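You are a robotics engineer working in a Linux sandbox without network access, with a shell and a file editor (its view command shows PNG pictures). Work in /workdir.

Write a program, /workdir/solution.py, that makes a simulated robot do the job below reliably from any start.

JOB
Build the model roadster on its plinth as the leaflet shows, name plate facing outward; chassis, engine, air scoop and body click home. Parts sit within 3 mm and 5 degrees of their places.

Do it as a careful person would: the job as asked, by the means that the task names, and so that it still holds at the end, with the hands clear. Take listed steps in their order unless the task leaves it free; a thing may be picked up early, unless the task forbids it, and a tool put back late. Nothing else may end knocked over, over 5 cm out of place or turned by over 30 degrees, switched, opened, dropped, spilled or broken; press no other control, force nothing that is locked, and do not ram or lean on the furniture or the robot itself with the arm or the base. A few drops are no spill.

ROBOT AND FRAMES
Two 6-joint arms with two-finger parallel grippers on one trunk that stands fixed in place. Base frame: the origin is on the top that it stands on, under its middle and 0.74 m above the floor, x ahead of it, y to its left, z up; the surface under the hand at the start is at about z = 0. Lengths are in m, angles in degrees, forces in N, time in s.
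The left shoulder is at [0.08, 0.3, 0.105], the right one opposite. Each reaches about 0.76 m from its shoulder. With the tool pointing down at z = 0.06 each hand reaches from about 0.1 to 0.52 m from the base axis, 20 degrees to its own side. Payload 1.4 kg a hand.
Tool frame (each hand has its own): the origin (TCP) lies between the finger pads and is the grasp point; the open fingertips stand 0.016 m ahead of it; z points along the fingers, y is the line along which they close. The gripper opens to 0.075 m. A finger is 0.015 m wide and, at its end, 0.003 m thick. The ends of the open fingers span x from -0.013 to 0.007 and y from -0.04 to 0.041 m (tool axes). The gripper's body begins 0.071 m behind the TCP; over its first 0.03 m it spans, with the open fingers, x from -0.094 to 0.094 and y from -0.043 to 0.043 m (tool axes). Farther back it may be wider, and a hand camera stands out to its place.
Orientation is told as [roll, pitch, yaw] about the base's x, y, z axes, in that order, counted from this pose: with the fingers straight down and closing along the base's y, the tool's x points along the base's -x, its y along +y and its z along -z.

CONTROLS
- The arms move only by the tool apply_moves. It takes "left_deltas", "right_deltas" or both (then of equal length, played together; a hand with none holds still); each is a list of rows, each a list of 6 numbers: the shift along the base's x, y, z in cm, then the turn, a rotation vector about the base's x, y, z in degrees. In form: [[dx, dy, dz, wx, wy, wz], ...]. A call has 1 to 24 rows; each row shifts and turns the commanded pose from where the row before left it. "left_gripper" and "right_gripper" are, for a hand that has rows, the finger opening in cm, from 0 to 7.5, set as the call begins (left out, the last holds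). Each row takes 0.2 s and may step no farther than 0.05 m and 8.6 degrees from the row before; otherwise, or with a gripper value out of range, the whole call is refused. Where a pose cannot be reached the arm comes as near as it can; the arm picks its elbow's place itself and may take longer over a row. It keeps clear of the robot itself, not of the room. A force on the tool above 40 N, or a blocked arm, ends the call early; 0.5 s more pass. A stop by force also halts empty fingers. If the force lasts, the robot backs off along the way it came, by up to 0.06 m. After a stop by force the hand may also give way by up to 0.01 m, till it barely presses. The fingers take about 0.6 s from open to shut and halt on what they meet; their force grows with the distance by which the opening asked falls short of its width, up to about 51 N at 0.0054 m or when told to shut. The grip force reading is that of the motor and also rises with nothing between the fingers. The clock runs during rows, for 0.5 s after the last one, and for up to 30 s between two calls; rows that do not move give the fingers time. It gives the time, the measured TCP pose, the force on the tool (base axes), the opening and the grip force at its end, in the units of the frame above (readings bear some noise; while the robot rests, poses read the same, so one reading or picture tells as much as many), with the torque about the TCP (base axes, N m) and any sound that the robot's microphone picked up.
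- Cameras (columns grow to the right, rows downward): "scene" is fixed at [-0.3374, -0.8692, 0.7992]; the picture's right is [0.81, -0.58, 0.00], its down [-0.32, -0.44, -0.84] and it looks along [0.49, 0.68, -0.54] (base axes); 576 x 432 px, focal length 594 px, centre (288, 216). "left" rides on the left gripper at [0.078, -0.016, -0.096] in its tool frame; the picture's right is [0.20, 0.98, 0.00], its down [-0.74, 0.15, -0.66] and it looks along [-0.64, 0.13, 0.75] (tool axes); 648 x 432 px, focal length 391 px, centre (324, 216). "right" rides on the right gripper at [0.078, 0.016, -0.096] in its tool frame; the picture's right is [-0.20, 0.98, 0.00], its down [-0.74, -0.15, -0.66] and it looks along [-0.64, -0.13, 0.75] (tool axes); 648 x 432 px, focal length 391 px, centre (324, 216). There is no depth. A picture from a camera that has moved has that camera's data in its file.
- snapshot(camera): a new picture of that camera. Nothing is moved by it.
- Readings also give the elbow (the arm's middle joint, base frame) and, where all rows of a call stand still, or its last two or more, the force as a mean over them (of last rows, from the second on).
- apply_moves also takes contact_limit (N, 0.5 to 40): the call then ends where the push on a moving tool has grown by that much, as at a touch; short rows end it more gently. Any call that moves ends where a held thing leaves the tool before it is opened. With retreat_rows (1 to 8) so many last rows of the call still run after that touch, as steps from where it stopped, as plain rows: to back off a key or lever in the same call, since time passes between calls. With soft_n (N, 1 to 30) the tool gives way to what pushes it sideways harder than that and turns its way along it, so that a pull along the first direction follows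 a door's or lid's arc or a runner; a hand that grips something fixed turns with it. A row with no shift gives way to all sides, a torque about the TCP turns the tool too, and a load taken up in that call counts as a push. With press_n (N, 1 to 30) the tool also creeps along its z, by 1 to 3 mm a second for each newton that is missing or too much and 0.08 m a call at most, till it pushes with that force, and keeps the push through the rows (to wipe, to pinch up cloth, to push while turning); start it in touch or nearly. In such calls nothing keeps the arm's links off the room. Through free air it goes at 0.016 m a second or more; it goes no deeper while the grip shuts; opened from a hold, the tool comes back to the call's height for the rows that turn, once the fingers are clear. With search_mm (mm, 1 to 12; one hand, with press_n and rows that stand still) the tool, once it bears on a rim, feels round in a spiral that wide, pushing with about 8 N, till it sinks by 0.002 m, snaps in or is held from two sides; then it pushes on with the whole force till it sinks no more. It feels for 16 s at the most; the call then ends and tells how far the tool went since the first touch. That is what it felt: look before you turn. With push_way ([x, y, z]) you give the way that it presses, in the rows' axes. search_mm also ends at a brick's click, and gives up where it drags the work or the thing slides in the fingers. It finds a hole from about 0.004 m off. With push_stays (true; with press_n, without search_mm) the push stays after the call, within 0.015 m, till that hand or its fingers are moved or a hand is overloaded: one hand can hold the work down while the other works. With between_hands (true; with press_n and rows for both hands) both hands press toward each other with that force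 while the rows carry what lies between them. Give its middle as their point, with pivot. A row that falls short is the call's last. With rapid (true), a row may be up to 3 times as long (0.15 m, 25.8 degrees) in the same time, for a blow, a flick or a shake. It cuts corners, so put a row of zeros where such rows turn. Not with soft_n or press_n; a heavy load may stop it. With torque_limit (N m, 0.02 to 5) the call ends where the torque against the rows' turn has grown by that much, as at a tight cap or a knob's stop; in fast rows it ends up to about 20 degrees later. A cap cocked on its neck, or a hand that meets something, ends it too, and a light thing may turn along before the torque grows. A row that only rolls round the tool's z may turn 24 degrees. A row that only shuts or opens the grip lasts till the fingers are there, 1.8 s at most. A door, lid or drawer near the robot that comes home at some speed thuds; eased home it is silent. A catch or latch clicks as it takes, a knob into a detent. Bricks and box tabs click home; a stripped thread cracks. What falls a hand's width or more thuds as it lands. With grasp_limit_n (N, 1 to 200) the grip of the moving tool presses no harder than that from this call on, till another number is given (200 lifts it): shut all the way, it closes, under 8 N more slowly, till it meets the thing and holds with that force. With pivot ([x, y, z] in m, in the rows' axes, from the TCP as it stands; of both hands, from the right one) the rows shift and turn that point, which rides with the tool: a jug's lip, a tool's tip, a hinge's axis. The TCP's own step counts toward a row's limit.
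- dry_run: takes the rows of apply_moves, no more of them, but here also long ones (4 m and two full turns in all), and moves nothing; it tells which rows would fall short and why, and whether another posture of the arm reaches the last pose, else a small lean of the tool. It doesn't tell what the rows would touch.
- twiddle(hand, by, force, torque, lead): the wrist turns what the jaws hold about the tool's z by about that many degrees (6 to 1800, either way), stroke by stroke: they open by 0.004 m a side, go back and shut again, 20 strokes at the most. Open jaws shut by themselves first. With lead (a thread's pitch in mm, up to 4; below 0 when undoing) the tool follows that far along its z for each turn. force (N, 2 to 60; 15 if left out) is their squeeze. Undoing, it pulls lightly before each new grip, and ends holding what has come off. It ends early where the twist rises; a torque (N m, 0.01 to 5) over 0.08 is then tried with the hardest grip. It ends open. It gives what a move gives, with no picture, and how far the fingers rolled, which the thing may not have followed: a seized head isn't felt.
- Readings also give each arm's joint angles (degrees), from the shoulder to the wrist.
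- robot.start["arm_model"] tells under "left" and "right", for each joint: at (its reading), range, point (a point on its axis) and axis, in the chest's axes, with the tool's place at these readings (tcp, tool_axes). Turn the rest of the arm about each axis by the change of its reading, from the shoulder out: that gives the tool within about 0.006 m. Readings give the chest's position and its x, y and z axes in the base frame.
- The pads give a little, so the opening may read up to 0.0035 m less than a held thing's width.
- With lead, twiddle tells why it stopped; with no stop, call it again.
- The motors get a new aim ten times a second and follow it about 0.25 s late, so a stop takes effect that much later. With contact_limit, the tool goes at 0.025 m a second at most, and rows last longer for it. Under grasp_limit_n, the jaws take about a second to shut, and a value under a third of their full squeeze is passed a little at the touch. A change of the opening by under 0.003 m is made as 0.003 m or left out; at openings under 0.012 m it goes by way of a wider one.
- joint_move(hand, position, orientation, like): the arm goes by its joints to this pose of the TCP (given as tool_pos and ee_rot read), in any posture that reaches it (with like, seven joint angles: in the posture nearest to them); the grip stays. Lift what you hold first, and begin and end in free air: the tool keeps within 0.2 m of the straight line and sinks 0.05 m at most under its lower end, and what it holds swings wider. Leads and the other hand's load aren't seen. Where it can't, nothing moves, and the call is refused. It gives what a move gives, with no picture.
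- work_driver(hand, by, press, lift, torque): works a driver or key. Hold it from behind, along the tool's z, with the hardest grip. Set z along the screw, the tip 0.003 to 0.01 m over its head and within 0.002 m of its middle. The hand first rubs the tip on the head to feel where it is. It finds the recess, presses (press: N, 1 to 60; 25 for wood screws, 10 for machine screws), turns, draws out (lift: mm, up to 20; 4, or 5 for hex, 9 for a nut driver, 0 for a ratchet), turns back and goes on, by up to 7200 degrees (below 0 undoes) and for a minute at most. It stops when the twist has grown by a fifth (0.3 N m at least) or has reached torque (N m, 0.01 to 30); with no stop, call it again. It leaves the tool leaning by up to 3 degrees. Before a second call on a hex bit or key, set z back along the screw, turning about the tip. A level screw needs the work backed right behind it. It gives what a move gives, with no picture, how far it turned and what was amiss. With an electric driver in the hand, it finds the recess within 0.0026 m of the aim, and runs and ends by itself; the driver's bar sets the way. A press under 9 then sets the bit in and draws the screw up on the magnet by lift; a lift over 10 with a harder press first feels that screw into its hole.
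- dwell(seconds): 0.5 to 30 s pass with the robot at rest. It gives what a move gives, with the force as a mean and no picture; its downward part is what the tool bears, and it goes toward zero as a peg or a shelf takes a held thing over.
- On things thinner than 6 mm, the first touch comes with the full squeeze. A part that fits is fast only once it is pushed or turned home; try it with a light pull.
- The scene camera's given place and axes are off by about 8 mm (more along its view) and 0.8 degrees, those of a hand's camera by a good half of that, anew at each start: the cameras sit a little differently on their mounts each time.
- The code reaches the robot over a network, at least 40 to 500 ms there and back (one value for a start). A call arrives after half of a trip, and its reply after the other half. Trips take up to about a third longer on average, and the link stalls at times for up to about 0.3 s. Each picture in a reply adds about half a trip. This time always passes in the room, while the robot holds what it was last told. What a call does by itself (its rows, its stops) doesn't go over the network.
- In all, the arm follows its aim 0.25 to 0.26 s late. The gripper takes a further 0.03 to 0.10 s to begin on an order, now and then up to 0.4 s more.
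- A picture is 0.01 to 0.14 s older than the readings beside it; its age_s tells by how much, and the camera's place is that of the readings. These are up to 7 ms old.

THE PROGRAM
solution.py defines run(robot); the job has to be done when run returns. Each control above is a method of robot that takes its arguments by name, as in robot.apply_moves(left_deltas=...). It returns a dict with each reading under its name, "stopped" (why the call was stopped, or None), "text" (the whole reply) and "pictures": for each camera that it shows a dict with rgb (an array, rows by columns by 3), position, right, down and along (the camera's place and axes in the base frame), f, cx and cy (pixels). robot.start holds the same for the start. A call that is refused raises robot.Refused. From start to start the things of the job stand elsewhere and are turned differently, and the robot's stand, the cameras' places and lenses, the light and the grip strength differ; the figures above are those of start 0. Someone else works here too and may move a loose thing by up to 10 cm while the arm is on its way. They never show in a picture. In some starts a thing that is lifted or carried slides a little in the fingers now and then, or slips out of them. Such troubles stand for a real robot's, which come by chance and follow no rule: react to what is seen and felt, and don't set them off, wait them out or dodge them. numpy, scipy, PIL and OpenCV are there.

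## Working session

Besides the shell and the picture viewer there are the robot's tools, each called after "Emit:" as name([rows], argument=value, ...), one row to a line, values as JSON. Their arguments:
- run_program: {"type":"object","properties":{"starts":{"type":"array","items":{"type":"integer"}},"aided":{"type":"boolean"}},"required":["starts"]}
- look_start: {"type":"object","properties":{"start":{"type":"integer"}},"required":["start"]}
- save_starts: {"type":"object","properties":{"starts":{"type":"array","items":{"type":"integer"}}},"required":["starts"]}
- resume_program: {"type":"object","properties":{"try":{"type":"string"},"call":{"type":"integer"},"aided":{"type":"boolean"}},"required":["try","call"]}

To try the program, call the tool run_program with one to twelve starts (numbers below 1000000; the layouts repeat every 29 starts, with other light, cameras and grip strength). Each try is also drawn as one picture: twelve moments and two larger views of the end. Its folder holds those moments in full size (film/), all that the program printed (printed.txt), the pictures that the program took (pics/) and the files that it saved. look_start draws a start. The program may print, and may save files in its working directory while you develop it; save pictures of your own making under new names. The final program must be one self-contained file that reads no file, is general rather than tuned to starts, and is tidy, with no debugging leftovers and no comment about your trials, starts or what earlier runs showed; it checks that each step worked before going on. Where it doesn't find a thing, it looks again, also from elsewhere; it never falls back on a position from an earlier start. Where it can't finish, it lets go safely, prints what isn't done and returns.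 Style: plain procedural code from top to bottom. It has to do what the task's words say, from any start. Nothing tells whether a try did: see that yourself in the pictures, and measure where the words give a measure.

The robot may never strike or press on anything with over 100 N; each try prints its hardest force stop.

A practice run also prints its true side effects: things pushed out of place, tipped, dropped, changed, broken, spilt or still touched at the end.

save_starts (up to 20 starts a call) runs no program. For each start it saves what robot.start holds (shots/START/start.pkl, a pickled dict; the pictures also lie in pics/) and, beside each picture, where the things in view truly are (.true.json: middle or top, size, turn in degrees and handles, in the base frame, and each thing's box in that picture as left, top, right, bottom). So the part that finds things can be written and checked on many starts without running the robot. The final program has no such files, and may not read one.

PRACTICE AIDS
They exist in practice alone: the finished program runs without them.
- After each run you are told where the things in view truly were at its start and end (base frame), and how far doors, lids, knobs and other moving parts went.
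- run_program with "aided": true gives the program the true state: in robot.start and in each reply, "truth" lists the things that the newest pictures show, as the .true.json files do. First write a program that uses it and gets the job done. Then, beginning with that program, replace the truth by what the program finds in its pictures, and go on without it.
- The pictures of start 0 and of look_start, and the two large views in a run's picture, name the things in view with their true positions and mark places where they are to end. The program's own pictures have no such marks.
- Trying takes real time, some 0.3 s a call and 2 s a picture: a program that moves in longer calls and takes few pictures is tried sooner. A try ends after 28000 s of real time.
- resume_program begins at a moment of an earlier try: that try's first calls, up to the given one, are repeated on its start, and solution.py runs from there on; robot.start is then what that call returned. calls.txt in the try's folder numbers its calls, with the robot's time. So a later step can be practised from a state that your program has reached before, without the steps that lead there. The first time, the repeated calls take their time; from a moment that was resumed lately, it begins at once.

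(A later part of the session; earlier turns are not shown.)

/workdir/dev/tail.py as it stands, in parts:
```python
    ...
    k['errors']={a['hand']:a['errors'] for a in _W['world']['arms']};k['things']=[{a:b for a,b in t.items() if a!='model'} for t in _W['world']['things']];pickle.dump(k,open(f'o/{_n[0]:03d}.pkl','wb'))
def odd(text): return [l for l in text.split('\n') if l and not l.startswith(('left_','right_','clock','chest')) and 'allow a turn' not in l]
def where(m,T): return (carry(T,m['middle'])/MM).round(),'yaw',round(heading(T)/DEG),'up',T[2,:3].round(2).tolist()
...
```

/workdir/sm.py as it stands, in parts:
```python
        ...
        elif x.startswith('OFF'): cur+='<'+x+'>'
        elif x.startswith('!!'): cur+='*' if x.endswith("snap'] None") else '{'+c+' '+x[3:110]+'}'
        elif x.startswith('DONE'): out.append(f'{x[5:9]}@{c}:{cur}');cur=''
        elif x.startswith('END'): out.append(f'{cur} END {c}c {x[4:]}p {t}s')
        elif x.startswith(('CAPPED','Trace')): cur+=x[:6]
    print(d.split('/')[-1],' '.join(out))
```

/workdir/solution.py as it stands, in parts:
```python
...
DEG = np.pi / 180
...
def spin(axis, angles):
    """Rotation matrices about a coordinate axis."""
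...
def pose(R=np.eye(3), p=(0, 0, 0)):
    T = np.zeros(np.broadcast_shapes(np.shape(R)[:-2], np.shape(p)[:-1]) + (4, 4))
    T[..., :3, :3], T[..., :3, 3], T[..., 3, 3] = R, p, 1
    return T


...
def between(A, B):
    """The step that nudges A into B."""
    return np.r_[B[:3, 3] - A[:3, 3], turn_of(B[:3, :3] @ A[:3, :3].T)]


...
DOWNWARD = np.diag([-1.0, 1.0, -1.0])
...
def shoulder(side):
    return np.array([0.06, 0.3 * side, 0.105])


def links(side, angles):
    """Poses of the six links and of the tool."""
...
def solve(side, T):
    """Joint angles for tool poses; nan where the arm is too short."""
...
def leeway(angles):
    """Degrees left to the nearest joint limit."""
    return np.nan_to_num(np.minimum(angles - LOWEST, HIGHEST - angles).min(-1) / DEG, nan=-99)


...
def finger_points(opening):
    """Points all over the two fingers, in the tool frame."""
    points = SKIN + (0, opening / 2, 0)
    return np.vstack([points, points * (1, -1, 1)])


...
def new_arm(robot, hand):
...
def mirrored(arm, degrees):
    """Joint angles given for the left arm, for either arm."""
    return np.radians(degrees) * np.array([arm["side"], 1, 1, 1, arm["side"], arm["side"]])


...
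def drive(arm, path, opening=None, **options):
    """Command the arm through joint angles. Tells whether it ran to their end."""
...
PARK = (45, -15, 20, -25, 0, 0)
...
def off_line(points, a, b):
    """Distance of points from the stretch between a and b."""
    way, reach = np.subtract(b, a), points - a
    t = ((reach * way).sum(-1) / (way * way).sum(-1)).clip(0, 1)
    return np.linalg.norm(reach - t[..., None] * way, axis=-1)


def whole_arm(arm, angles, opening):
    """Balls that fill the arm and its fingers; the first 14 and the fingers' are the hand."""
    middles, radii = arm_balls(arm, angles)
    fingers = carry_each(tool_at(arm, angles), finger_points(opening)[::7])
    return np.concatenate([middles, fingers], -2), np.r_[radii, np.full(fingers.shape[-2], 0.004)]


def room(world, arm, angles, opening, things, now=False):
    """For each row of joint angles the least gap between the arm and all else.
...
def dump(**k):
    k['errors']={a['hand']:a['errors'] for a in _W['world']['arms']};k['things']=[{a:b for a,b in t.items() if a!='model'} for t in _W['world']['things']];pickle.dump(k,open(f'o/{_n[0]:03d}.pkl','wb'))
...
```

```bash
cd /workdir && cat src/70_plan.py src/80_look.py
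```

```text
# ---------------------------------------------------------------- room and routes

PARK = (45, -15, 20, -25, 0, 0)
STAND_OFF = 0.04


def gaps(things, points, most):
    """How far points are at least from the table and these things, up to a most."""
    flat = points.reshape(-1, 3)
    gap = np.minimum(flat[:, 2], most)
    for model, T in nearby(things, flat.mean(0), np.linalg.norm(np.ptp(flat, axis=0)) + most):
        local = (flat - T[:3, 3]) @ T[:3, :3]
        near = np.flatnonzero((np.abs(local - model["middle"]) - model["half"]).max(1) < gap)
        for some in np.array_split(near, 1 + len(near) // 5000) if len(near) else ():
            gap[some] = np.minimum(gap[some], depth_in(model, np.float32(local[some]))[:, ~model["hole"]].min(1))
    return gap.reshape(points.shape[:-1])


def off_line(points, a, b):
    """Distance of points from the stretch between a and b."""
    way, reach = np.subtract(b, a), points - a
    t = ((reach * way).sum(-1) / (way * way).sum(-1)).clip(0, 1)
    return np.linalg.norm(reach - t[..., None] * way, axis=-1)


def whole_arm(arm, angles, opening):
    """Balls that fill the arm and its fingers; the first 14 and the fingers' are the hand."""
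    middles, radii = arm_balls(arm, angles)
    fingers = carry_each(tool_at(arm, angles), finger_points(opening)[::7])
    return np.concatenate([middles, fingers], -2), np.r_[radii, np.full(fingers.shape[-2], 0.004)]


def room(world, arm, angles, opening, things, now=False):
    """For each row of joint angles the least gap between the arm and all else.

    That is as things are now, or else with an empty hand and the other arm parked.
    """
    frames = true_links(arm, angles)
    points = finger_points(opening)
    if now and arm["load"]:
        points = np.vstack([points, carry(arm["held"], arm["load"]["model"]["feet"])])
    points = carry_each(frames[:, 6], points)
    middles, radii = whole_arm(arm, angles, opening)
    hand, hand_radii = np.concatenate([middles[:, :14], points[:, ::7]], 1), np.r_[radii[:14], np.zeros(len(points[0, ::7]))]
    foot = shoulder(arm["side"])
    spare = [gaps(things, points, 0.02), gaps(things, middles[:, :21], 0.07) - radii[:21] - 0.002,
             off_line(hand, foot * (1, 1, 0), foot) - hand_radii - 0.068,
             off_line(hand, frames[:, None, 1, :3, 3], frames[:, None, 2, :3, 3]) - hand_radii - 0.055,
             off_line(middles, (0, 0, 0), (0, 0, 0.8)) - radii - 0.04, off_line(hand, (0, 0, 0), (0, 0, 0.03)) - hand_radii - 0.07]
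    other = next(other for other in world["arms"] if other is not arm)
    theirs, their_radii = whole_arm(other, other["angles"] if now else mirrored(other, PARK), other["opening"])
    spare.append((cdist(middles.reshape(-1, 3), theirs) - their_radii).min(1).reshape(len(angles), -1) - radii - 0.025)
    return np.min([gap.min(1) for gap in spare], 0)


def route(world, arm, goal, opening):
    """Joint angles that lead freely from where the arm is to a goal, or None."""
    things, begin = bodies(world["things"], [arm["load"]]), arm["angles"]
    ends = room(world, arm, np.array([begin, goal]), opening, things, True)

    def raised(angles, by):
        return (angles + np.radians([0, -by, 0.2 * by, 0.4 * by, 0, 0])).clip(LOWEST + 2 * DEG, HIGHEST - 2 * DEG)

    def lifted(angles, by):
        return angles_for(arm, shifted(tool_at(arm, angles), by * UP))

    def tucked(angles, lean):
        return np.r_[angles[0], np.radians([lean, 5 - lean, -25, 0]), angles[5]]

    def free(a, b):
        count = int(np.abs((b - a) * (0.5, 0.5, 0.4, 0.25, 0.2, 0.1)).sum() / 0.008) + 2
        stops = np.linspace(a, b, count)
        places = tool_at(arm, stops)[:, :3, 3]
        needed = np.min([gap - 0.002 + 0.15 * np.linalg.norm(places - tool_at(arm, end)[:3, 3], axis=1)
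                         for gap, end in zip(ends, (begin, goal))], 0).clip(None, 0.016)
        return all((room(world, arm, stops[k::4], opening, things, True) > needed[k::4]).all() for k in range(min(4, count)))

    stops = [begin, goal] + [f(end, by) for end in (begin, goal) for f, amounts in
                             ((lifted, (0.04, 0.09)), (raised, (10, 25)), (tucked, (-15, -40))) for by in amounts]
    stops = np.array([stop for k, stop in enumerate(stops) if k < 2 or leeway(stop) > 1])
    lengths = cdist(*[stops * (1, 1, 1, 0.6, 0.5, 0.3)] * 2) + 0.15
    tested = set()
    while True:
        before = dijkstra(lengths, indices=0, return_predecessors=True)[1]
        if before[1] < 0:
            return None
        chain = [1]
        while chain[0]:
            chain.insert(0, before[chain[0]])
        for leg in zip(chain, chain[1:]):
            if leg not in tested and not free(*stops[list(leg)]):
                lengths[leg] = np.inf
                break
            tested.add(leg)
        else:
            return stops[chain]


def travel(world, arm, goal, opening=None):
    """Go to joint angles by a free route. Tells whether the arm got there."""
    if leeway(goal) < 0:
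        return False
    way = route(world, arm, goal, arm["opening"] if opening is None else opening)
    if way is not None and drive(arm, [stop + arm["bias"] for stop in way[1:] for _ in range(2)], opening):
        learn_bias(arm, way[-2])
        return True
    if not arm["load"] or holding(arm):
        arm["barred"].append(goal)
    return False


def park(world, arm):
    goal = mirrored(arm, PARK)
    return np.abs(arm["angles"] - goal).max() < 3 * DEG or travel(world, arm, goal)


def backed(tool, by):
    return tool @ pose(p=(0, 0, -by))


def posture_costs(arm, angles):
    """What speaks against these joint angles: limits nearby, and postures that the arm was barred from."""
    spare = leeway(angles)
    costs = np.where(spare > 3, ((14 - spare).clip(0) / 6) ** 2, np.inf)
    for barred in arm["barred"]:
        costs = costs + 4 * (np.abs(np.nan_to_num(angles) - barred).max(-1) < 12 * DEG)
    return costs


# ---------------------------------------------------------------- choosing grasps

def grasps_of(kind):
    """All tool poses, in the part's frame, that grip it cleanly, with their widths, bites and costs."""
    model, grasps = KIT[kind], []
    if "grasps" not in model:
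        for point, axis, width, bite, cost in GRIPS[kind]:
            for flip in (1, -1)[: 2 if model["round"] != 2 else 1]:
                y = flip * np.eye(3)[axis]
                for z in spin(axis, np.arange(48) * 7.5 * DEG)[:, :, (axis + 1) % 3]:
                    tool = pose(np.c_[np.cross(y, z), y, z], np.multiply(point, MM)) @ pose(p=(0, 0, (bite - 16) * MM))
                    fingers = np.vstack([carry(backed(tool, by), finger_points((width + 2) * MM)) for by in (0, 0.008, 0.016)])
                    if depth_in(model, fingers)[:, ~model["hole"]].min() > 0.3 * MM:
                        grasps += [(S @ tool, width * MM, bite * MM, cost) for S in model["alike"][: 1 if model["round"] is None else 24]]
        model["grasps"] = tuple(map(np.array, zip(*grasps)))
    return model["grasps"]


def reach_costs(arm, tools):
    """What speaks against tool poses, as far as that is told without regard to other things."""
    costs = np.full(tools.shape[:-2], np.inf, np.float32)
    hull = np.array([(-0.094, 0, -0.052), (-0.096, 0, -0.085), (0.1, 0, -0.1), (0.006, 0, 0.016), (-0.004, 0, 0.016)])
    lowest = (tools[..., 2, :3] @ hull.T).min(-1) + tools[..., 2, 3]
    index = np.nonzero((tools[..., 2, 2] < -0.42) & (lowest > 0.5 * MM))
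    tools = tools[index]
    tilt, glance = np.arccos(-tools[:, 2, 2].clip(-1, 1)), np.arccos((tools[:, 2, :3] @ (0.6, 0, -0.8)).clip(-1, 1))
    costs[index] = (tilt / (32 * DEG)) ** 2 + (glance / (70 * DEG)) ** 4 + posture_costs(arm, angles_for(arm, tools))
    return costs


def stance(world, arm, thing, T, grasp, width, built):
    """Cost of taking or leaving a part at pose T by this grasp, and how wide the fingers open for it."""
    tool = T @ grasp
    things = bodies(world["things"], [thing])
    coming = angles_for(arm, np.array([backed(tool, by) for by in np.linspace(0, STAND_OFF, 5)]))
    rising = angles_for(arm, shifted(tool, np.linspace(0, 0.045 if built else 0.03, 4)[:, None] * UP))
    cost = posture_costs(arm, np.vstack([coming, rising])).max() / 2
    if not np.isfinite(cost):
        return np.inf, 0
    lifting = room(world, arm, rising, width, things).min()
    options = []
    for slack, worry in ((0.003, 0), (0.005, 0)) if built else ((0.01, 0), (0.007, 0.3), (0.0045, 1.2)):
        opening = min(max(width + 2 * slack, 0.014), 0.075)
        gap = min(lifting, room(world, arm, coming, opening, things).min())
        options.append((worry + (max(0.004 - gap, 0) / 0.002) ** 2 if gap > 0.6 * MM else np.inf, -opening))
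    return cost + min(options)[0], -min(options)[1]


def lay_bys(world, thing):
    """Poses in which the part could be put down for another grasp."""
    model, others = thing["model"], [other for other in world["things"] if other is not thing]
    heights, clutter = relief(others), relief(others, True)
    clutter[:, :240], clutter[:, 960:] = [np.where(part > 0, part, 1) for part in (clutter[:, :240], clutter[:, 960:])]
    rough = cv2.morphologyEx(clutter, cv2.MORPH_GRADIENT, np.ones((17, 17), np.uint8)) + (clutter > 0.008)
    rests = model["rests"][1:] if thing["kind"] in ("windscreen", "name plate") else model["rests"]
    rests = np.array([R for k, R in enumerate(rests) if k == 0 or R[2] @ thing["pose"][2, :3] > 0.9 or np.abs(R[2]).max() > 0.99])
    count = 8000
    turns = spin(2, CHANCE.uniform(0, 2 * np.pi, count)) @ rests[CHANCE.integers(-len(rests), len(rests), count).clip(0)]
    places = CHANCE.uniform((0.15, -0.38, 0), (0.46, 0.38, 0), (count, 3))
    poses = pose(turns, places - turns @ model["middle"])
    level = np.concatenate([height_at(rough, carry_each(some, model["feet"])).max(1) < MM for some in np.split(poses, 8)])
    poses = lowered(model, poses[level][:700], heights)[0]
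    racks = [other["pose"] @ RACKS[thing["kind"]] @ pose(spin(2, a)) for other in others for a in (0, np.pi)
             if other["kind"] == "coach board" and thing["kind"] in ("windscreen", "name plate")]
    return np.concatenate([poses, np.reshape(racks, (-1, 4, 4))])


def plan(world, thing, goal):
    """The next carry of a part: straight to its goal, or to a lay-by from which it can get there. None if there is no way."""
    arms, model = world["arms"], thing["model"]
    grasps, widths, bites, dislikes = grasps_of(thing["kind"])
    states = np.concatenate([[thing["pose"]], goal @ model["alike"]])
    goals = len(states)

    def costs_at(poses):
        return np.array([[reach_costs(arm, T @ grasps) for arm in arms] for T in poses]) + np.float32(dislikes / 2)

    costs, openings, regrasp = costs_at(states), {}, 5.0
    while True:
        onward, target = costs[1:goals].min(0), costs[1:goals].argmin(0) + 1
        legs = [(onward, target, None)]
        for _ in range(3 if len(states) > goals else 0):
            through = (costs[goals:] + onward).reshape(len(states) - goals, -1)
            ways = costs[goals:] + (through.min(1) + regrasp)[:, None, None]
            better = ways.min(0) < onward
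            onward, target = np.where(better, ways.min(0), onward), np.where(better, ways.argmin(0) + goals, target)
            legs.append((onward, target, through.argmin(1)))
        total = costs[0] + onward
        if len(states) == goals and total.min() > costs[0].min() + costs[1:].min() + regrasp + 1.5:
            states = np.concatenate([states, lay_bys(world, thing)])
            if len(states) > goals:
                costs = np.concatenate([costs, costs_at(states[goals:])])
                continue
        if not np.isfinite(total.min()):
            return None
        stances, state, (a, g) = [], 0, np.unravel_index(total.argmin(), total.shape)
        for _, target, taken in legs[::-1]:
            stances += [(state, a, g), (target[a, g], a, g)]
            state = target[a, g]
            if state < goals:
                break
            a, g = np.unravel_index(taken[state - goals], total.shape)
        fresh = [key for key in stances if key not in openings]
        if not fresh:
            (_, a, g), (state, _, _) = stances[:2]
            return {"arm": arms[a], "grasp": grasps[g], "width": widths[g], "bite": bites[g], "final": state < goals,
                    "origin": states[0], "target": states[state], "wide": openings[stances[0]], "loose": openings[stances[1]], "cost": total.min()}
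        for state, a, g in fresh:
            near = np.flatnonzero(np.isfinite(costs[state, a]))
            for h in near[np.argsort(np.abs(grasps[near] - grasps[g]).sum((1, 2)))[:6]]:
                if (state, a, h) not in openings:
                    extra, openings[state, a, h] = stance(world, arms[a], thing, states[state], grasps[h], widths[h], 0 < state < goals)
                    costs[state, a, h] += extra


# ---------------------------------------------------------------- looking

SURVEY = ((40, 5, 15, -20, -50, 95), (10, -5, 35, -30, -55, 75), (-10, -10, 20, -15, 0, 80), (-35, 25, -20, -10, -10, 75),
          (-60, 0, 10, -25, 0, 100), (-60, -15, 15, -10, 5, 40), (-20, -15, 40, -20, 40, -85), (25, 5, 5, -15, -5, -110))
BY_SIZE = ("chassis", "body", "rear axle", "front axle", "engine", "radiator", "name plate", "spare wheel", "seat", "seat",
           "windscreen", "air scoop")
POSTURES = np.array([spin(2, yaw * DEG) @ spin(1, a * DEG) @ spin(0, b * DEG) @ DOWNWARD
                     for yaw in range(0, 360, 15) for a in (-45, -30, -15, 0, 15, 30) for b in (-40, -20, 0, 20, 40)])


def first_survey(robot):
    """Look over the whole table with both hands, and learn the arms' errors and where everything lies."""
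    arms = [new_arm(robot, hand) for hand in SIDES]
    pictures = []
    for arm in arms:
        drive(arm, [mirrored(arm, (0, 0, 10, -15, 0, 0)), mirrored(arm, PARK)], 0.075)
    for arm in arms:
        own = []
        for degrees in SURVEY:
            drive(arm, [mirrored(arm, degrees)] * 2)
            own.append(snap(arm))
        drive(arm, [mirrored(arm, PARK)] * 2)
        find_mount(arm, own)
        find_grey(arm, own)
        pictures += own
    floors, sightings = find_floors(arms, pictures)
    world = {"arms": arms, "things": floors + [find_leaflet(pictures, floors)], "plinth": floors[2]}
    spot_parts(world, pictures)
    return world


def spot_parts(world, pictures):
    """Forget the loose parts and find them anew, the large ones first."""
    world["things"] = [thing for thing in world["things"] if thing["built"] or thing["kind"] not in GRIPS]
    missing = list(BY_SIZE)
    for thing in car_of(world)[1:]:
        missing.remove(thing["kind"])
    for kind in missing:
        worth, _, T = spot_part(kind, pictures, world["things"])
        if worth > 0.15:
            world["things"].append(new_thing(kind, T))
    note("survey", world)


def survey_again(world):
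    """Look over the whole table once more, from slightly other places, for whatever has been moved."""
    pictures = []
    for arm, other in zip(world["arms"], world["arms"][::-1]):
        park(world, other)
        for degrees in SURVEY:
            if travel(world, arm, mirrored(arm, degrees + CHANCE.uniform(-4, 4, 6)), 0.075):
                pictures.append(snap(arm))
    if not pictures:
        return
    views, flat = [backdrop(picture, []) for picture in pictures], relief([])
    for floor in world["things"][:len(FLOORS)]:
        things = car_of(world) if floor is world["plinth"] else [floor]
        group, slab = [(thing["model"], inv(floor["pose"]) @ thing["pose"]) for thing in things], slab_of(floor["kind"])
        poses = [pose(spin(2, heading(floor["pose"]) + a * DEG), p) for p in likely_places(slab, views, flat, 4)
                 for a in (-20, 0, 20) if np.linalg.norm(p - floor["pose"][:3, 3]) < 0.16]
        poses = climb(slab, np.array(poses + [floor["pose"]]), views, flat, np.geomspace(0.02, 0.001, 12), 2, 0, 500)
        fits = [fit(group, T, pictures, (), belief((8, 8, 0.3), (0.1, 0.1, 3)), None, (6, 3, 1.5), 150) for T in (floor["pose"], poses[0])]
        T = fits[int(fits[1][1] > fits[0][1] + 0.05)][0]
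        for thing, (_, L) in zip(things, group):
            thing["pose"] = T @ L
    spot_parts(world, pictures)


def middle_of(thing):
    return carry(thing["pose"], thing["model"]["middle"])


def look_at(world, thing, earlier=(), arms=None):
    """A picture of a thing from near by, from another side than the earlier ones; None if there is no such place."""
    point, distance = middle_of(thing), 0.165 + 0.9 * thing["model"]["radius"]
    others = bodies(world["things"], [thing])
    probes = carry(thing["pose"], thing["model"]["spot"][:12]) + 0.004 * UP
    options = []
    for arm in arms or world["arms"]:
        ray = arm["mount"][:3, :3] @ unit([0, -0.22, 1])
        to_eye = -POSTURES @ ray
        for reach in (distance, distance + 0.07):
            angles = angles_for(arm, pose(POSTURES, point - POSTURES @ (arm["mount"][:3, 3] + ray * reach)))
            costs = posture_costs(arm, angles) / 3 + ((np.arcsin(to_eye[:, 2]) - 48 * DEG) / (20 * DEG)) ** 2 + 20 * (reach - distance)
            costs += 0.3 * np.abs(np.nan_to_num(angles) - arm["angles"]).max(1)
            for picture in earlier:
                costs += 4 * np.exp((to_eye @ unit(picture["pose"][:3, 3] - point) - 1) / 0.3)
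            options += [(costs[k], arm, angles[k], point + to_eye[k] * reach) for k in np.flatnonzero(np.isfinite(costs))]
    tries = 0
    for _, arm, angles, eye in sorted(options, key=lambda option: option[0])[:400]:
        hidden = np.any([hidden_by(model, T, probes, eye) for model, T in nearby(others, point, 0.1)] + [np.zeros(12)], 0)
        if hidden.mean() > 0.5 or tool_at(arm, angles)[2, 3] < 0.065 or room(world, arm, angles[None], 0.075, bodies(world["things"]))[0] < 0.015:
            continue
        if all(other is arm or other["load"] or park(world, other) for other in world["arms"]) and travel(world, arm, angles, 0.075):
            return snap(arm)
        tries += 1
        if tries == 4:
            break
    return None


def examine(thing, pictures, others):
    """The poses in which a part may lie, going by pictures from near by, as (merit, whole views, pose), best first."""
    model, point = thing["model"], middle_of(thing)
    views, scene = [backdrop(picture, others) for picture in pictures], scenery(others, point, model["radius"])
    found = guesses(thing["kind"], point, views, others, scene, 4, [thing["pose"]])
    T = found[0][2]
    for _ in range(2):
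        for view in views:
            seen = fit([(model, np.eye(4))], T, [view], scene["others"], belief(1, 0.05), None, (3, 1.5), 200)[0]
            view["pose"] = shifted(view["pose"], T[:3, 3] - seen[:3, 3])
        T = judged(model, [T], views, scene, 1)[0][2]
    found = judged(model, [T, *mistakable(model, T), *[guess[2] for guess in found]], views, scene, 12)
    note("inspect", thing, views, found, pictures)
    return found


def inspect(world, thing):
    """Look at a loose part from several sides until it is clear how it lies. Tells whether it is there."""
    pictures = []
    for count in (3, 5):
        while len(pictures) < count and (picture := look_at(world, thing, pictures)):
            pictures.append(picture)
        found = examine(thing, pictures, [other for other in world["things"] if other is not thing]) if pictures else []
        if not found or found[0][0] < 0.25:
            return False
        worth, _, thing["pose"] = found[0]
        if all(guess[0] < worth - 0.08 for guess in found if gap_between(thing["model"], guess[2], thing["pose"])[1] > 30 * DEG):
            break
    return True


def car_of(world):
    return [world["plinth"]] + [thing for thing in world["things"] if thing["built"]]


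def refit_car(world, picture):
    return refit(world, car_of(world), picture, belief((3, 3, 1), (0.5, 0.5, 1.5))) > 0.45


def refit(world, things, picture, weights):
    """Lay things that belong together on a picture, and tell what share of their edges was found."""
    T = things[0]["pose"]
    group = [(thing["model"], inv(T) @ thing["pose"]) for thing in things]
    others = [thing for thing in world["things"] if "board" not in thing["kind"]]
    others = nearby(bodies(others, things), T[:3, 3], things[0]["model"]["radius"] + 0.05)
    begins = [shifted(T, (x * MM, y * MM, 0)) for x, y in ((0, 0), (3, 0), (-3, 0), (0, 3), (0, -3))]
    fits = [fit(group, begin, [picture], others, weights, T, (4, 2, 1), 150) for begin in begins]
    fitted = max(fits, key=lambda option: option[1] - 0.005 * apart(option[0], T)[0] / MM)[0]
    fitted, found, _ = fit(group, fitted, [picture], others, weights, T, (1.5, 1), 400)
    note("refit", things, picture, fitted, found, others)
    if found > 0.45:
        for thing, (_, L) in zip(things, group):
            thing["pose"] = fitted @ L
    return found
```

```bash
cd /workdir && cat src/90_work.py
```

```text
# ---------------------------------------------------------------- taking, carrying and fitting parts

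def turned_weights(R, weights):
    """Weights given in the axes of R, in the outer axes."""
    return block_diag(R, R) @ weights @ block_diag(R, R).T


def carried(arm):
    """Bring the pose of the part in the hand up to date, and give it."""
    arm["load"]["pose"] = tool_now(arm) @ arm["held"]
    return arm["load"]["pose"]


def see_load(arm, leg, picture):
    """Find in a picture how the part sits in the fingers, where it may have slid or turned. Tells whether it was seen."""
    thing, tool = arm["load"], tool_at(arm, picture["angles"])
    pinch = tool @ pose(p=(0, 0, 0.016 - leg["bite"]))
    group = [(thing["model"], inv(pinch) @ tool @ arm["held"])]
    fits = []
    for slid in (0, 3, 6, 9):
        weights = turned_weights(pinch[:3, :3], belief((2, 0.4, 1.5 if slid else 0.25), (0.7, 4, 0.7)))
        for x, tilt in ((0, 0), (-3, 0), (3, 0), (0, -10), (0, 10), (0, -20), (0, 20)):
            begin = pinch @ pose(spin(1, tilt * DEG), (x * MM, 0, slid * MM))
            T, found, _ = fit(group, begin, [picture], (), weights, None, (3, 1.5, 1), 250)
            shift, angle = apart(T, pinch)
            fits.append((found - 0.05 * (slid > 0) - 0.008 * shift / MM - 0.004 * angle / DEG, found, T))
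        _, found, T = max(fits, key=lambda option: option[0])
        if found > 0.7:
            break
    note("load", thing, picture, T @ group[0][1], found, between(pinch, T) @ block_diag(pinch[:3, :3], pinch[:3, :3]))
    if found > 0.45:
        arm["held"] = inv(tool) @ T @ group[0][1]
    carried(arm)
    return found > 0.45


def take(world, thing, leg):
    """Grip a part and lift it. Tells whether it is in the hand."""
    arm, grasp = leg["arm"], leg["grasp"]
    if not all(other is arm or park(world, other) for other in world["arms"]):
        return False
    if not travel(world, arm, angles_for(arm, backed(thing["pose"] @ grasp, STAND_OFF)), leg["wide"]):
        return False
    before = thing["pose"]
    if refit(world, [thing], snap(arm), belief((2, 2, 0.4), (0.7, 0.7, 3))) < 0.5:
        return False
    tool = like(thing["model"], thing["pose"], before) @ grasp
    if not (glide(arm, backed(tool, 0.014), 0.008) and settle(arm, backed(tool, 0.014)) and glide(arm, tool) and settle(arm, tool, MM, 2)):
        glide(arm, backed(tool_now(arm), STAND_OFF))
        return False
    taken = inv(tool_now(arm)) @ tool
    set_fingers(arm, 0)
    set_fingers(arm, 0)
    note("gripped", arm, leg, taken)
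    slip = between(np.eye(4), taken) * (1, 0, 1, 0, 1, 0)
    arm.update(load=thing, width=leg["width"], held=nudged(np.eye(4), slip) @ inv(grasp))
    for rise, step in ((0.015, 0.003), (0.02, 0.008)):
        if holding(arm):
            glide(arm, shifted(tool_now(arm), rise * UP), step)
    if not holding(arm):
        let_go(world, arm, leg["wide"])
        return False
    see_load(arm, leg, snap(arm))
    return True


def let_go(world, arm, opening):
    """Open the fingers where they are and draw them away."""
    thing = arm["load"]
    thing["pose"] = lowered(thing["model"], carried(arm), relief(world["things"]))[0]
    arm["load"] = None
    drive(arm, [arm["angles"] + arm["bias"]])
    set_fingers(arm, opening)
    away = tool_now(arm)
    glide(arm, backed(away, 0.015))
    glide(arm, backed(away, STAND_OFF), 0.01)


def tool_for(arm, T):
    """The tool pose that brings the part in the hand to pose T."""
    return like(arm["load"]["model"], T, carried(arm)) @ inv(arm["held"])


def bring(world, arm, T):
    """Carry the part in the hand to pose T. Tells whether it got there."""
    return holding(arm) and travel(world, arm, angles_for(arm, T @ inv(arm["held"]))) and holding(arm)


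def lay_down(world, leg, places):
    """Put the part in the hand down in the first of these poses that it can be brought to."""
    arm = leg["arm"]
    for T in places:
        if bring(world, arm, shifted(T, 0.025 * UP)):
            see_load(arm, leg, snap(arm))
            settle(arm, tool_for(arm, shifted(T, 0.01 * UP)))
            glide(arm, tool_for(arm, shifted(T, -0.0015 * UP)), 0.003)
            break
    let_go(world, arm, leg["wide"])


def place_for(world, step):
    """Where a step's part belongs, going by where the thing lies that it goes on."""
    _, on, place, _, _ = step
    base = next(thing for thing in car_of(world) if thing["kind"] == on)
    return base["pose"] @ pose(p=np.subtract(place, base["built"][2] if base["built"] else 0) * MM)


def hover(world, leg, step, offset):
    """Hold the part so many mm off its place and take both in again. Tells whether it got there and both were seen."""
    arm = leg["arm"]
    if not (settle(arm, tool_for(arm, place_for(world, step) @ pose(p=np.multiply(offset, MM))), 1.5 * MM, 2) and holding(arm)):
        return False
    picture = snap(arm)
    return see_load(arm, leg, picture) and refit_car(world, picture)


def shortfall(arm, goal):
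    """The step from its goal to where the part in the hand is."""
    return between(goal, like(arm["load"]["model"], carried(arm), goal))


def bear_down(arm, goal, force, sway=0):
    """Press the part in the hand down in the bearing of its goal, working it round by so many mm. Gives its height over the goal."""
    model, here = arm["load"]["model"], carried(arm)
    goal_here = like(model, goal, here)
    here = pose(goal_here[:3, :3], np.r_[(goal_here if sway else here)[:2, 3], here[2, 3]])
    twist = min(sway * MM / model["radius"] / 4, 2.5 * DEG)
    moves = [np.r_[sway * MM * np.cos(a), sway * MM * np.sin(a), 0, 0, 0, twist * np.sin(2 * a)]
             for a in np.arange(11 if sway else 0) * 45 * DEG + CHANCE.uniform(0, 2 * np.pi)]
    push(arm, [nudged(here, move) @ inv(arm["held"]) for move in moves + [np.zeros(6)]], force, here[:3, 3])
    note("down", arm, shortfall(arm, goal), force, sway)
    return shortfall(arm, goal)[2]


def learn_from_touch(arm, rise):
    """A touch tells the part's height better than the camera does: move it so much higher along the line of sight."""
    ray = unit(middle_of(arm["load"]) - (tool_now(arm) @ arm["mount"])[:3, 3])
    arm["held"] = inv(tool_now(arm)) @ shifted(carried(arm), ray * rise / min(ray[2], -0.6))


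def insert(world, leg, step, attempt):
    """Lower the part in the hand into its place and push it home. Tells whether it went home."""
    arm, (_, _, _, depth, clicks) = leg["arm"], step
    goal, deep = place_for(world, step), max(0.5 * depth + 0.6 * clicks, 2.4) * MM
    dither = min(attempt // 2, 3) * 0.5 * MM * spin(2, attempt * 137 * DEG)[0]
    settle(arm, tool_for(arm, shifted(goal, (depth + 2.5) * MM * UP + dither)), 0.7 * MM)
    note("hover", shortfall(arm, goal))
    glide(arm, tool_for(arm, shifted(goal, dither)), 0.002)
    note("down", arm, shortfall(arm, goal), 0, 0)
    high = bear_down(arm, goal, 3)
    if high > (depth + 4) * MM:
        return False
    if high > deep:
        learn_from_touch(arm, 0.7 * ((depth - 0.5) * MM - high))
    for force, sway in ((3, 5), (2, 7), (2.5, 10)):
        if holding(arm) and high > deep and not arm["clicked"]:
            high = bear_down(arm, goal, force, sway)
    if clicks:
        for force in (7, 12, 17, 22, 27, 33) if high < deep else (9, 17) * (attempt % 3 == 2):
            if holding(arm) and not arm["clicked"]:
                bear_down(arm, goal, force)
    elif holding(arm) and high < deep:
        bear_down(arm, goal, 6)
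    bear_down(arm, goal, 1)
    return arm["clicked"] if clicks else high < deep


def sits(world, thing, step):
    off, angle = gap_between(thing["model"], thing["pose"], place_for(world, step))
    return off < 2.3 * MM and angle < 4.5 * DEG


def in_place(world, thing, step, picture):
    """Whether a part sits in its place, going by this picture and in doubt by two more."""
    model, plinth, views = thing["model"], world["plinth"], []
    while picture:
        refit_car(world, picture)
        views.append((picture, inv(plinth["pose"]) @ picture["pose"]))
        goal, pictures = place_for(world, step), [dict(view, pose=plinth["pose"] @ L) for view, L in views]
        others = bodies(car_of(world), [thing])
        fits = [fit([(model, np.eye(4))], shifted(goal, high * MM * UP), pictures, others, belief(2, 4), None, (3, 1.5, 1), 300)
                for high in (0, step[3] - 1)]
        thing["pose"], found, _ = fits[int(fits[1][1] > fits[0][1] + 0.03)]
        note("check", world, thing, pictures, goal, [f[1] for f in fits])
        if found > 0.5 and sits(world, thing, step):
            return True
        picture = len(views) < 3 and look_at(world, thing, pictures)
    return False


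def mount(world, thing, leg, step):
    """Fit the part in the hand to the car. Tells whether it sits in its place."""
    arm, (kind, _, place, depth, clicks) = leg["arm"], step
    aside = {"seat": (0, 4 * np.sign(place[1])), "body": (-4, 0)}.get(kind)
    stops = [(*aside, high) for high in (46, 30, depth + 6)] if aside else [(0, 0, depth + 20)]
    arm["clicked"] = False
    if bring(world, arm, shifted(leg["target"], place_for(world, step)[:3, :3] @ stops[0] * MM)):
        for attempt in range(10 * all(hover(world, leg, step, stop) for stop in stops)):
            if not hover(world, leg, step, (0, 0, depth + 5)):
                break
            if insert(world, leg, step, attempt):
                let_go(world, arm, leg["loose"])
                return clicks or in_place(world, thing, step, snap(arm))
            glide(arm, shifted(tool_now(arm), 0.006 * UP))
        if holding(arm):
            glide(arm, shifted(tool_now(arm), (stops[0][2] * MM - shortfall(arm, place_for(world, step))[2]) * UP))
    lay_down(world, leg, [leg["origin"]])
    survey_again(world)
    return False


def locate(world, step):
    """A loose part for this step, looked at from near by; None if there is none to be seen."""
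    for round_ in range(4):
        if round_:
            survey_again(world)
        loose = [thing for thing in world["things"] if thing["kind"] == step[0] and not thing["built"]]
        for thing in sorted(loose, key=lambda thing: apart(thing["pose"], place_for(world, step))[0]):
            if inspect(world, thing):
                return thing
    return None


def work_on(world, thing, step):
    """Carry a part to its place, or to a lay-by on the way there. Tells whether it now sits in its place."""
    if not step[4] and sits(world, thing, step):
        return True
    leg = plan(world, thing, place_for(world, step))
    note("plan", thing, leg)
    if leg is None:
        survey_again(world)
    elif take(world, thing, leg):
        if leg["final"]:
            return mount(world, thing, leg, step)
        lay_down(world, leg, [leg["target"], leg["origin"]])
    return False


def steps_left(world):
    return [step for step in STEPS if all(thing["built"] != step for thing in world["things"])]


def check_car(world):
    """Look again at the parts that merely sit on the car; any that has come off is loose again."""
    for thing in car_of(world)[1:]:
        step = thing["built"]
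        if not step[4] and "axle" not in step[0]:
            if in_place(world, thing, step, look_at(world, thing)):
                thing["pose"] = place_for(world, step)
            else:
                thing["built"] = None
                note("OFF", step[0])


def run(robot):
    world = first_survey(robot)
    tries = dict.fromkeys(STEPS, 0)
    while steps_left(world):
        step = steps_left(world)[0]
        tries[step] += 1
        thing = locate(world, step) if tries[step] <= 10 else None
        if thing is None:
            break
        if work_on(world, thing, step):
            thing.update(pose=place_for(world, step), built=step)
            note("DONE", step[0])
        if [left[0] for left in steps_left(world)[:1]] in ([], ["body"]):
            check_car(world)
    for arm in world["arms"]:
        park(world, arm)
    left = [step[0] for step in steps_left(world)]
    print("Not done: " + ", ".join(left) if left else "The roadster is built.")
```

```bash
cd /workdir && sed -i "s/and 'allow a turn' not in l\]/and 'allow a turn' not in l and 'stops so far' not in l]/" dev/tail.py && python - <<'E'
s=open('/workdir/sm.py').read()
s=s.replace("""        elif x.startswith('!!'): cur+='*' if x.endswith("snap'] None") else '{'+c+' '+x[3:110]+'}'""","""        elif x.startswith('!!'):
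            x=re.sub(r"'stops so far[^']*',? ?",'',x).replace(', ]',']')
            if x.endswith("[] None"): continue
            cur+='*' if x.endswith("snap'] None") else '{'+c+' '+x[4:60]+'}'""")
open('/workdir/sm.py','w').write(s)
E
python sm.py 022 | cut -c1-900; grep -h "out of reach" runs/*/log.txt | grep -v "stops so far" | cut -c1-420 | sort | uniq | head -20
```

```text
022_start1 rear@74:Si[L6 0/0]gvc fron@107:i[L6 0/0]gvc chas@174:i[L~50 7/7]gi[L50 0/0]gv* engi@212:i[L35 0/0]gv* radi@248:i[L11 0/0]gvc air @285:ii[L14 2/0]gv* seat@323:i[L7 0/0]gvwc seat@431:i[R~20 0/0]gi[L~10 52/37]gi[L7 29/59]gv{430 "left hand out of reach, approached as far as the arm ca}c body@484:ccci[L58 0/0]gv* spar@562:i[L30 15/15]gvccci[L30 5/14]gvc wind@602:i[L4 10/7]gvwwc name@643:i[R4 7/7]gvc cccccc END 657c 153p 229s
022_start10 rear@69:Si[L6 0/0]gvc fron@103:i[L6 0/0]gvc i[L~50 3/0]gi[L50 0/0]{148 "left hand out of reach, approached as far as the arm ca}i[L50 0/0]{166 "left hand out of reach, approached as far as the arm ca}i[L50 0/0]{182 "left hand out of reach, approached as far as the arm ca}i[L50 0/0]{199 "left hand out of reach, approached as far as the arm ca}i[L50 0/0]{217 "left hand out of reach, approached as far as the arm ca}i[L50 0/0]{234 "left hand out of reach, approached as far as the arm ca}i[L50 0/0]{250 "left hand out of reach, approached as far as the arm ca}i[L50 0/0]{266 "left hand out of reach, approached as far as the arm ca}i[L50 0/0]{283 "left hand out of reach, approached as far as the arm ca} END 286c 74p 50s
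022_start12 rear@72:Si[L6 5/15]gvc fron@111:i[L6 2/0]gvc chas@146:i[L50 0/0]gv* engi@182:i[L36 0/0]gvww* radi@220:i[L30 0/1]gvwc air @344:ii[none]Si[L~15 7/7]gii[R22 30/60]gvw* seat@385:i[R7 15/14]gvc seat@426:i[L7 29/30]gvc body@478:cccci[R58 7/7]gv* spar@518:i[R30 14/14]gvwwcc wind@556:i[R4 6/8]gvc name@591:i[R4 15/14]gvc ccccccc END 607c 155p 148s
022_start17 rear@75:Si[L6 6/0]gvc fron@109:i[L6 1/0]gvc chas@154:i[L50 0/0]gvw* engi@192:i[L35 0/1]gv* radi@229:i[L30 0/0]gvc iSSS END 335c 103p 56s
022_start18 rear@75:Si[L6 1/14]gvc fron@109:i[L6 2/0]gvc chas@149:i[L50 0/0]gv* engi@395:i[L36 4/15]gvvwwvwvvvwvwvvvwwSi[L36 8/22]gvww* ii[none]Si[none]Sii[none]Si[none]Sii[none]Si[none]Si[none]Si[none]Sii[none]Si[none]S END 845c 270p 209s
022_start2 rear@72:Si[L6 2/0]gvc fron@104:i[L6 0/0]gvc chas@141:i[L50 0/0]gv* engi@178:i[L36 0/0]gv* radi@219:i[L11 0/0]gvwwc air @402:ii[L14 0/0]i[L14 0/0]i[L14 0/0]ii[L~22 0/0]gii[L22 37/52]gvww{320 "left hand out of reach, approached as far as the arm ca}{321 "left hand out of reach, approached as far as the arm ca}{322 "left hand out of reach, approached as far as the arm ca}{328 'stopped in row 20 (left hand): the force on the tool pa}Si[L22 37/52]gv* seat@510:i[R~20 0/0]gi[L~20 52/37]gi[R7 14/15]gvwc seat@553:i[L7 0/0]gvwwc body@622:cccci[R58 7/7]gvvww* spar@660:i[R30 5/7]gvwc wind@699:i[L4 15/15]gvc name@738:i[R4 7/7]gvwc cccccc END 751c 183p 196s
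022_start4 rear@77:Si[L6 1/14]gvc fron@112:i[L6 0/0]gvc chas@153:i[L50 14/15]gv* engi@195:i[L36 7/7]gvw* radi@290:i[L~30 5/9]gi[L~30 37/52]gi[R30 7/7]gvc air @332:ii[L22 7/7]gvww* seat@403:i[R~7 0/0]gi[L7 30/60]gvc seat@473:i[R~7 0/0]gi[R7 22/22]gvc body@527:ccci[R58 14/15]gv* spar@560:i[R30 22/22]gvc wind@597:i[R4 14/15]gvwc name@639:i[R4 14/14]gvwc ccccccc END 657c 150p 163s
022_start9 rear@75:Si[L6 3/15]gvc fron@112:i[L6 2/0]gvc chas@150:i[L50 10/7]gv* engi@189:i[L35 0/0]gv* radi@228:i[L11 8/7]gvc air @265:i[L14 7/7]gv* seat@341:i[R~7 5/14]gi[R7 15/14]gvwc seat@388:i[R7 15/14]gvwc body@439:ccci[R58 15/14]gv* spar@482:i[R30 14/15]gvwcc i[R4 15/15]gvwwwvwwwvwwwvwwwvwwwvwwwvwwwvwwwvwwwvwwwSii[none]Sii[none]Sii[none]Sii[none]Si[none]Si[none]SiCAPPED END 969c 281p 227s
[148 33s]    !! ["left hand out of reach, approached as far as the arm can: row 3 (row 3: the arm would meet the robot's body; short by 0.003 m and 0.0 degrees)"] None
[166 35s]    !! ["left hand out of reach, approached as far as the arm can: row 3 (row 3: the arm would meet the robot's body; short by 0.004 m and 0.0 degrees)"] None
[182 37s]    !! ["left hand out of reach, approached as far as the arm can: row 3 (row 3: the arm would meet the robot's body; short by 0.003 m and 0.0 degrees)"] None
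[199 39s]    !! ["left hand out of reach, approached as far as the arm can: row 3 (row 3: the arm would meet the robot's body; short by 0.003 m and 0.0 degrees)"] None
[217 41s]    !! ["left hand out of reach, approached as far as the arm can: row 3 (row 3: the arm would meet the robot's body; short by 0.003 m and 0.0 degrees)"] None
[234 44s]    !! ["left hand out of reach, approached as far as the arm can: row 3 (row 3: the arm would meet the robot's body; short by 0.003 m and 0.0 degrees)"] None
[250 46s]    !! ["left hand out of reach, approached as far as the arm can: row 3 (row 3: the arm would meet the robot's body; short by 0.004 m and 0.0 degrees)"] None
[266 48s]    !! ["left hand out of reach, approached as far as the arm can: row 3 (row 3: the arm would meet the robot's body; short by 0.003 m and 0.0 degrees)"] None
[283 50s]    !! ["left hand out of reach, approached as far as the arm can: row 3 (row 3: the arm would meet the robot's body; short by 0.003 m and 0.0 degrees)"] None
[320 52s]    !! ["left hand out of reach, approached as far as the arm can: row 2 (row 2: the arm would meet the robot's body; short by 0.005 m and 1.0 degrees)"] None
[321 52s]    !! ["left hand out of reach, approached as far as the arm can: row 1 (row 1: the arm would meet the robot's body; short by 0.024 m and 5.0 degrees)"] None
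[322 52s]    !! ["left hand out of reach, approached as far as the arm can: row 1 (row 1: the arm would meet the robot's body; short by 0.022 m and 5.0 degrees)"] None
[430 152s]    !! ["left hand out of reach, approached as far as the arm can: row 3 (row 3: the arm would meet the robot's body; short by 0.009 m and 0.0 degrees)"] None
```

```bash
cd /workdir && cat > dev/probe.py <<'E'

import pickle
def run(robot):
    arm=new_arm(robot,'left');other=new_arm(robot,'right')
    drive(other,[mirrored(other,(0, 0, 10, -15, 0, 0)),mirrored(other,PARK)],0.075)
    rng=np.random.default_rng(5);out=[]
    T0=links(1,arm['aim'])[6]
    n=0
    while n<700:
        # a goal pose near the body or strongly bent
        p=rng.uniform((0.08,-0.25,0.0),(0.42,0.5,0.12))
        R=spin(2,rng.uniform(-np.pi,np.pi))@spin(1,rng.uniform(0,70)*DEG)@spin(2,rng.uniform(-np.pi,np.pi))@DOWNWARD
        q=solve(1,pose(R,p))
        if leeway(q)<2: continue
        w={'arms':[arm,other]}
        a2=dict(arm,errors=np.zeros(24))
        g=room({'arms':[a2,other]},a2,q[None]+0,0.03,[])[0]
        fr=links(1,q);mid,rad=whole_arm(a2,q[None],0.03)
        hand=np.concatenate([mid[:,:14],mid[:,len(rad)-len(finger_points(0)[::7]):]],1)
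        foot=shoulder(1)
        d=min(off_line(hand,foot*(1,1,0),foot).min()-.068,off_line(hand,fr[1,:3,3],fr[2,:3,3]).min()-.055,off_line(mid,(0,0,0),(0,0,.8)).min()-.08,off_line(hand,(0,-.3,.05),(0,.3,.05)).min()-.06)
        if d>0.09: continue
        n+=1
        qs=np.linspace(arm['aim'],q,25);P=links(1,qs)[:,6]
        rows=[(between(A,B)/np.repeat([0.01,DEG],3)).tolist() for A,B in zip(P,P[1:])]
        try: r=robot.dry_run(left_deltas=rows)
        except robot.Refused as e: print('refused',e);continue
        t='\n'.join(l for l in r['text'].split('\n') if not l.startswith(('left_','right_','clock','chest')))
        out.append((qs,t))
        if n<12: print(np.degrees(q).round(),p.round(3),round(d,3),t)
    pickle.dump(out,open('probe.pkl','wb'))
E
cp solution.py dev/solution_keep.py; cat src/*.py dev/probe.py > solution.py; cat mk.sh
```

```text
#!/bin/bash
cd /workdir; cat src/*.py dev/tail.py "$@" > solution.py; python -m py_compile solution.py && rm -rf __pycache__
```

Emit:
run_program(starts=[0])

```text
start 0: the program ran to its end; ended at 254 s after 701 calls; force stops 0; side effects: none; picture: runs/023_start0/film.png
truly, at the start (base frame, m): model plinth middle [0.239, 0.018, 0.019], turned -114.0 degrees; thin-tyred axle middle [0.39, 0.371, 0.022], turned 114.0 degrees; fat-tyred axle middle [0.258, 0.206, 0.025], turned -101.0 degrees; model radiator middle [0.402, 0.144, 0.015], turned -93.0 degrees; bucket seat middle [0.39, 0.035, 0.016], turned -85.0 degrees; bucket seat middle [0.353, -0.25, 0.022], turned 96.0 degrees; spare wheel middle [0.317, -0.322, 0.015], turned -86.0 degrees; model windscreen middle [0.382, -0.197, 0.02], turned -176.0 degrees; name plate middle [0.388, -0.302, 0.019], turned -86.0 degrees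; model chassis middle [0.226, 0.349, 0.019], turned 58.0 degrees; model engine middle [0.422, 0.233, 0.017], turned 173.0 degrees; air scoop middle [0.381, 0.289, 0.014], turned -132.0 degrees; roadster body middle [0.224, -0.238, 0.023], turned -169.0 degrees; chassis parts board middle [0.33, 0.29, 0.005], turned -90.0 degrees; coach parts board middle [0.308, -0.257, 0.008], turned -86.0 degrees; flannel middle [0.276, 0.55, 0.016], its own corners [[0.392, 0.6, 0.001], [0.328, 0.517, 0.001], [0.198, 0.481, 0.001], [0.202, 0.631, 0.001]], 33% lying open
truly, at the end (base frame, m): model plinth middle [0.239, 0.018, 0.019], turned -114.0 degrees; thin-tyred axle middle [0.39, 0.371, 0.022], turned 114.0 degrees; fat-tyred axle middle [0.258, 0.206, 0.025], turned -101.0 degrees; model radiator middle [0.402, 0.144, 0.015], turned -93.0 degrees; bucket seat middle [0.39, 0.035, 0.016], turned -85.0 degrees; bucket seat middle [0.353, -0.25, 0.022], turned 96.0 degrees; spare wheel middle [0.317, -0.322, 0.015], turned -86.0 degrees; model windscreen middle [0.382, -0.197, 0.02], turned -176.0 degrees; name plate middle [0.388, -0.302, 0.019], turned -86.0 degrees; model chassis middle [0.226, 0.349, 0.019], turned 58.0 degrees; model engine middle [0.422, 0.233, 0.017], turned 173.0 degrees; air scoop middle [0.381, 0.289, 0.014], turned -132.0 degrees; roadster body middle [0.224, -0.238, 0.023], turned -169.0 degrees; chassis parts board middle [0.33, 0.29, 0.005], turned -90.0 degrees; coach parts board middle [0.308, -0.257, 0.008], turned -86.0 degrees; flannel middle [0.276, 0.55, 0.016], its own corners [[0.392, 0.6, 0.001], [0.328, 0.517, 0.001], [0.198, 0.481, 0.001], [0.202, 0.631, 0.001]], 33% lying open
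[  2. -12.  59. -54.  52. -36.] [0.216 0.452 0.067] 0.054 every row is in reach
[-52.   6.  36. -15. -28. -99.] [0.128 0.145 0.031] 0.047 every row is in reach
[  1. -14.  36. -25.   0.  55.] [0.25  0.268 0.084] 0.082 every row is in reach
[-44.  -7.  50. -67. -51. -80.] [0.199 0.025 0.05 ] 0.078 every row is in reach
[-10. -40.  60. -29. -13. -99.] [0.208 0.28  0.041] 0.022 every row is in reach
[-78.  -0.  45. -60.  21. 116.] [ 0.146 -0.007  0.011] -0.002 every row is in reach
[-56.  -9.  33. -34. -10.  73.] [0.143 0.053 0.089] 0.005 every row is in reach
[-55.  15.  15.  -6. -31.  87.] [0.103 0.025 0.114] 0.009 every row is in reach
[-20.  40.  22. -10.  40. -26.] [0.273 0.353 0.031] 0.079 every row is in reach
[ 24. -32.  59. -27.  -0. -66.] [0.142 0.379 0.029] 0.001 left hand would fall short: row 22, 23, 24 (row 22: the arm would meet the robot's body; short by 0.003 m and 0.0 degrees; no clear posture reaches the last pose from here; it does with the tool turned by [-11.0, 10.0, 0.0] degrees about the base axes)
[-90. -34.  69. -40.  25. -75.] [0.17  0.188 0.025] -0.009 left hand would fall short: row 22, 23, 24 (row 22: the arm would meet the robot's body; short by 0.009 m and 7.0 degrees; no clear posture reaches the last pose from here; it does with the tool turned by [13.0, 27.0, 4.0] degrees about the base axes)
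```

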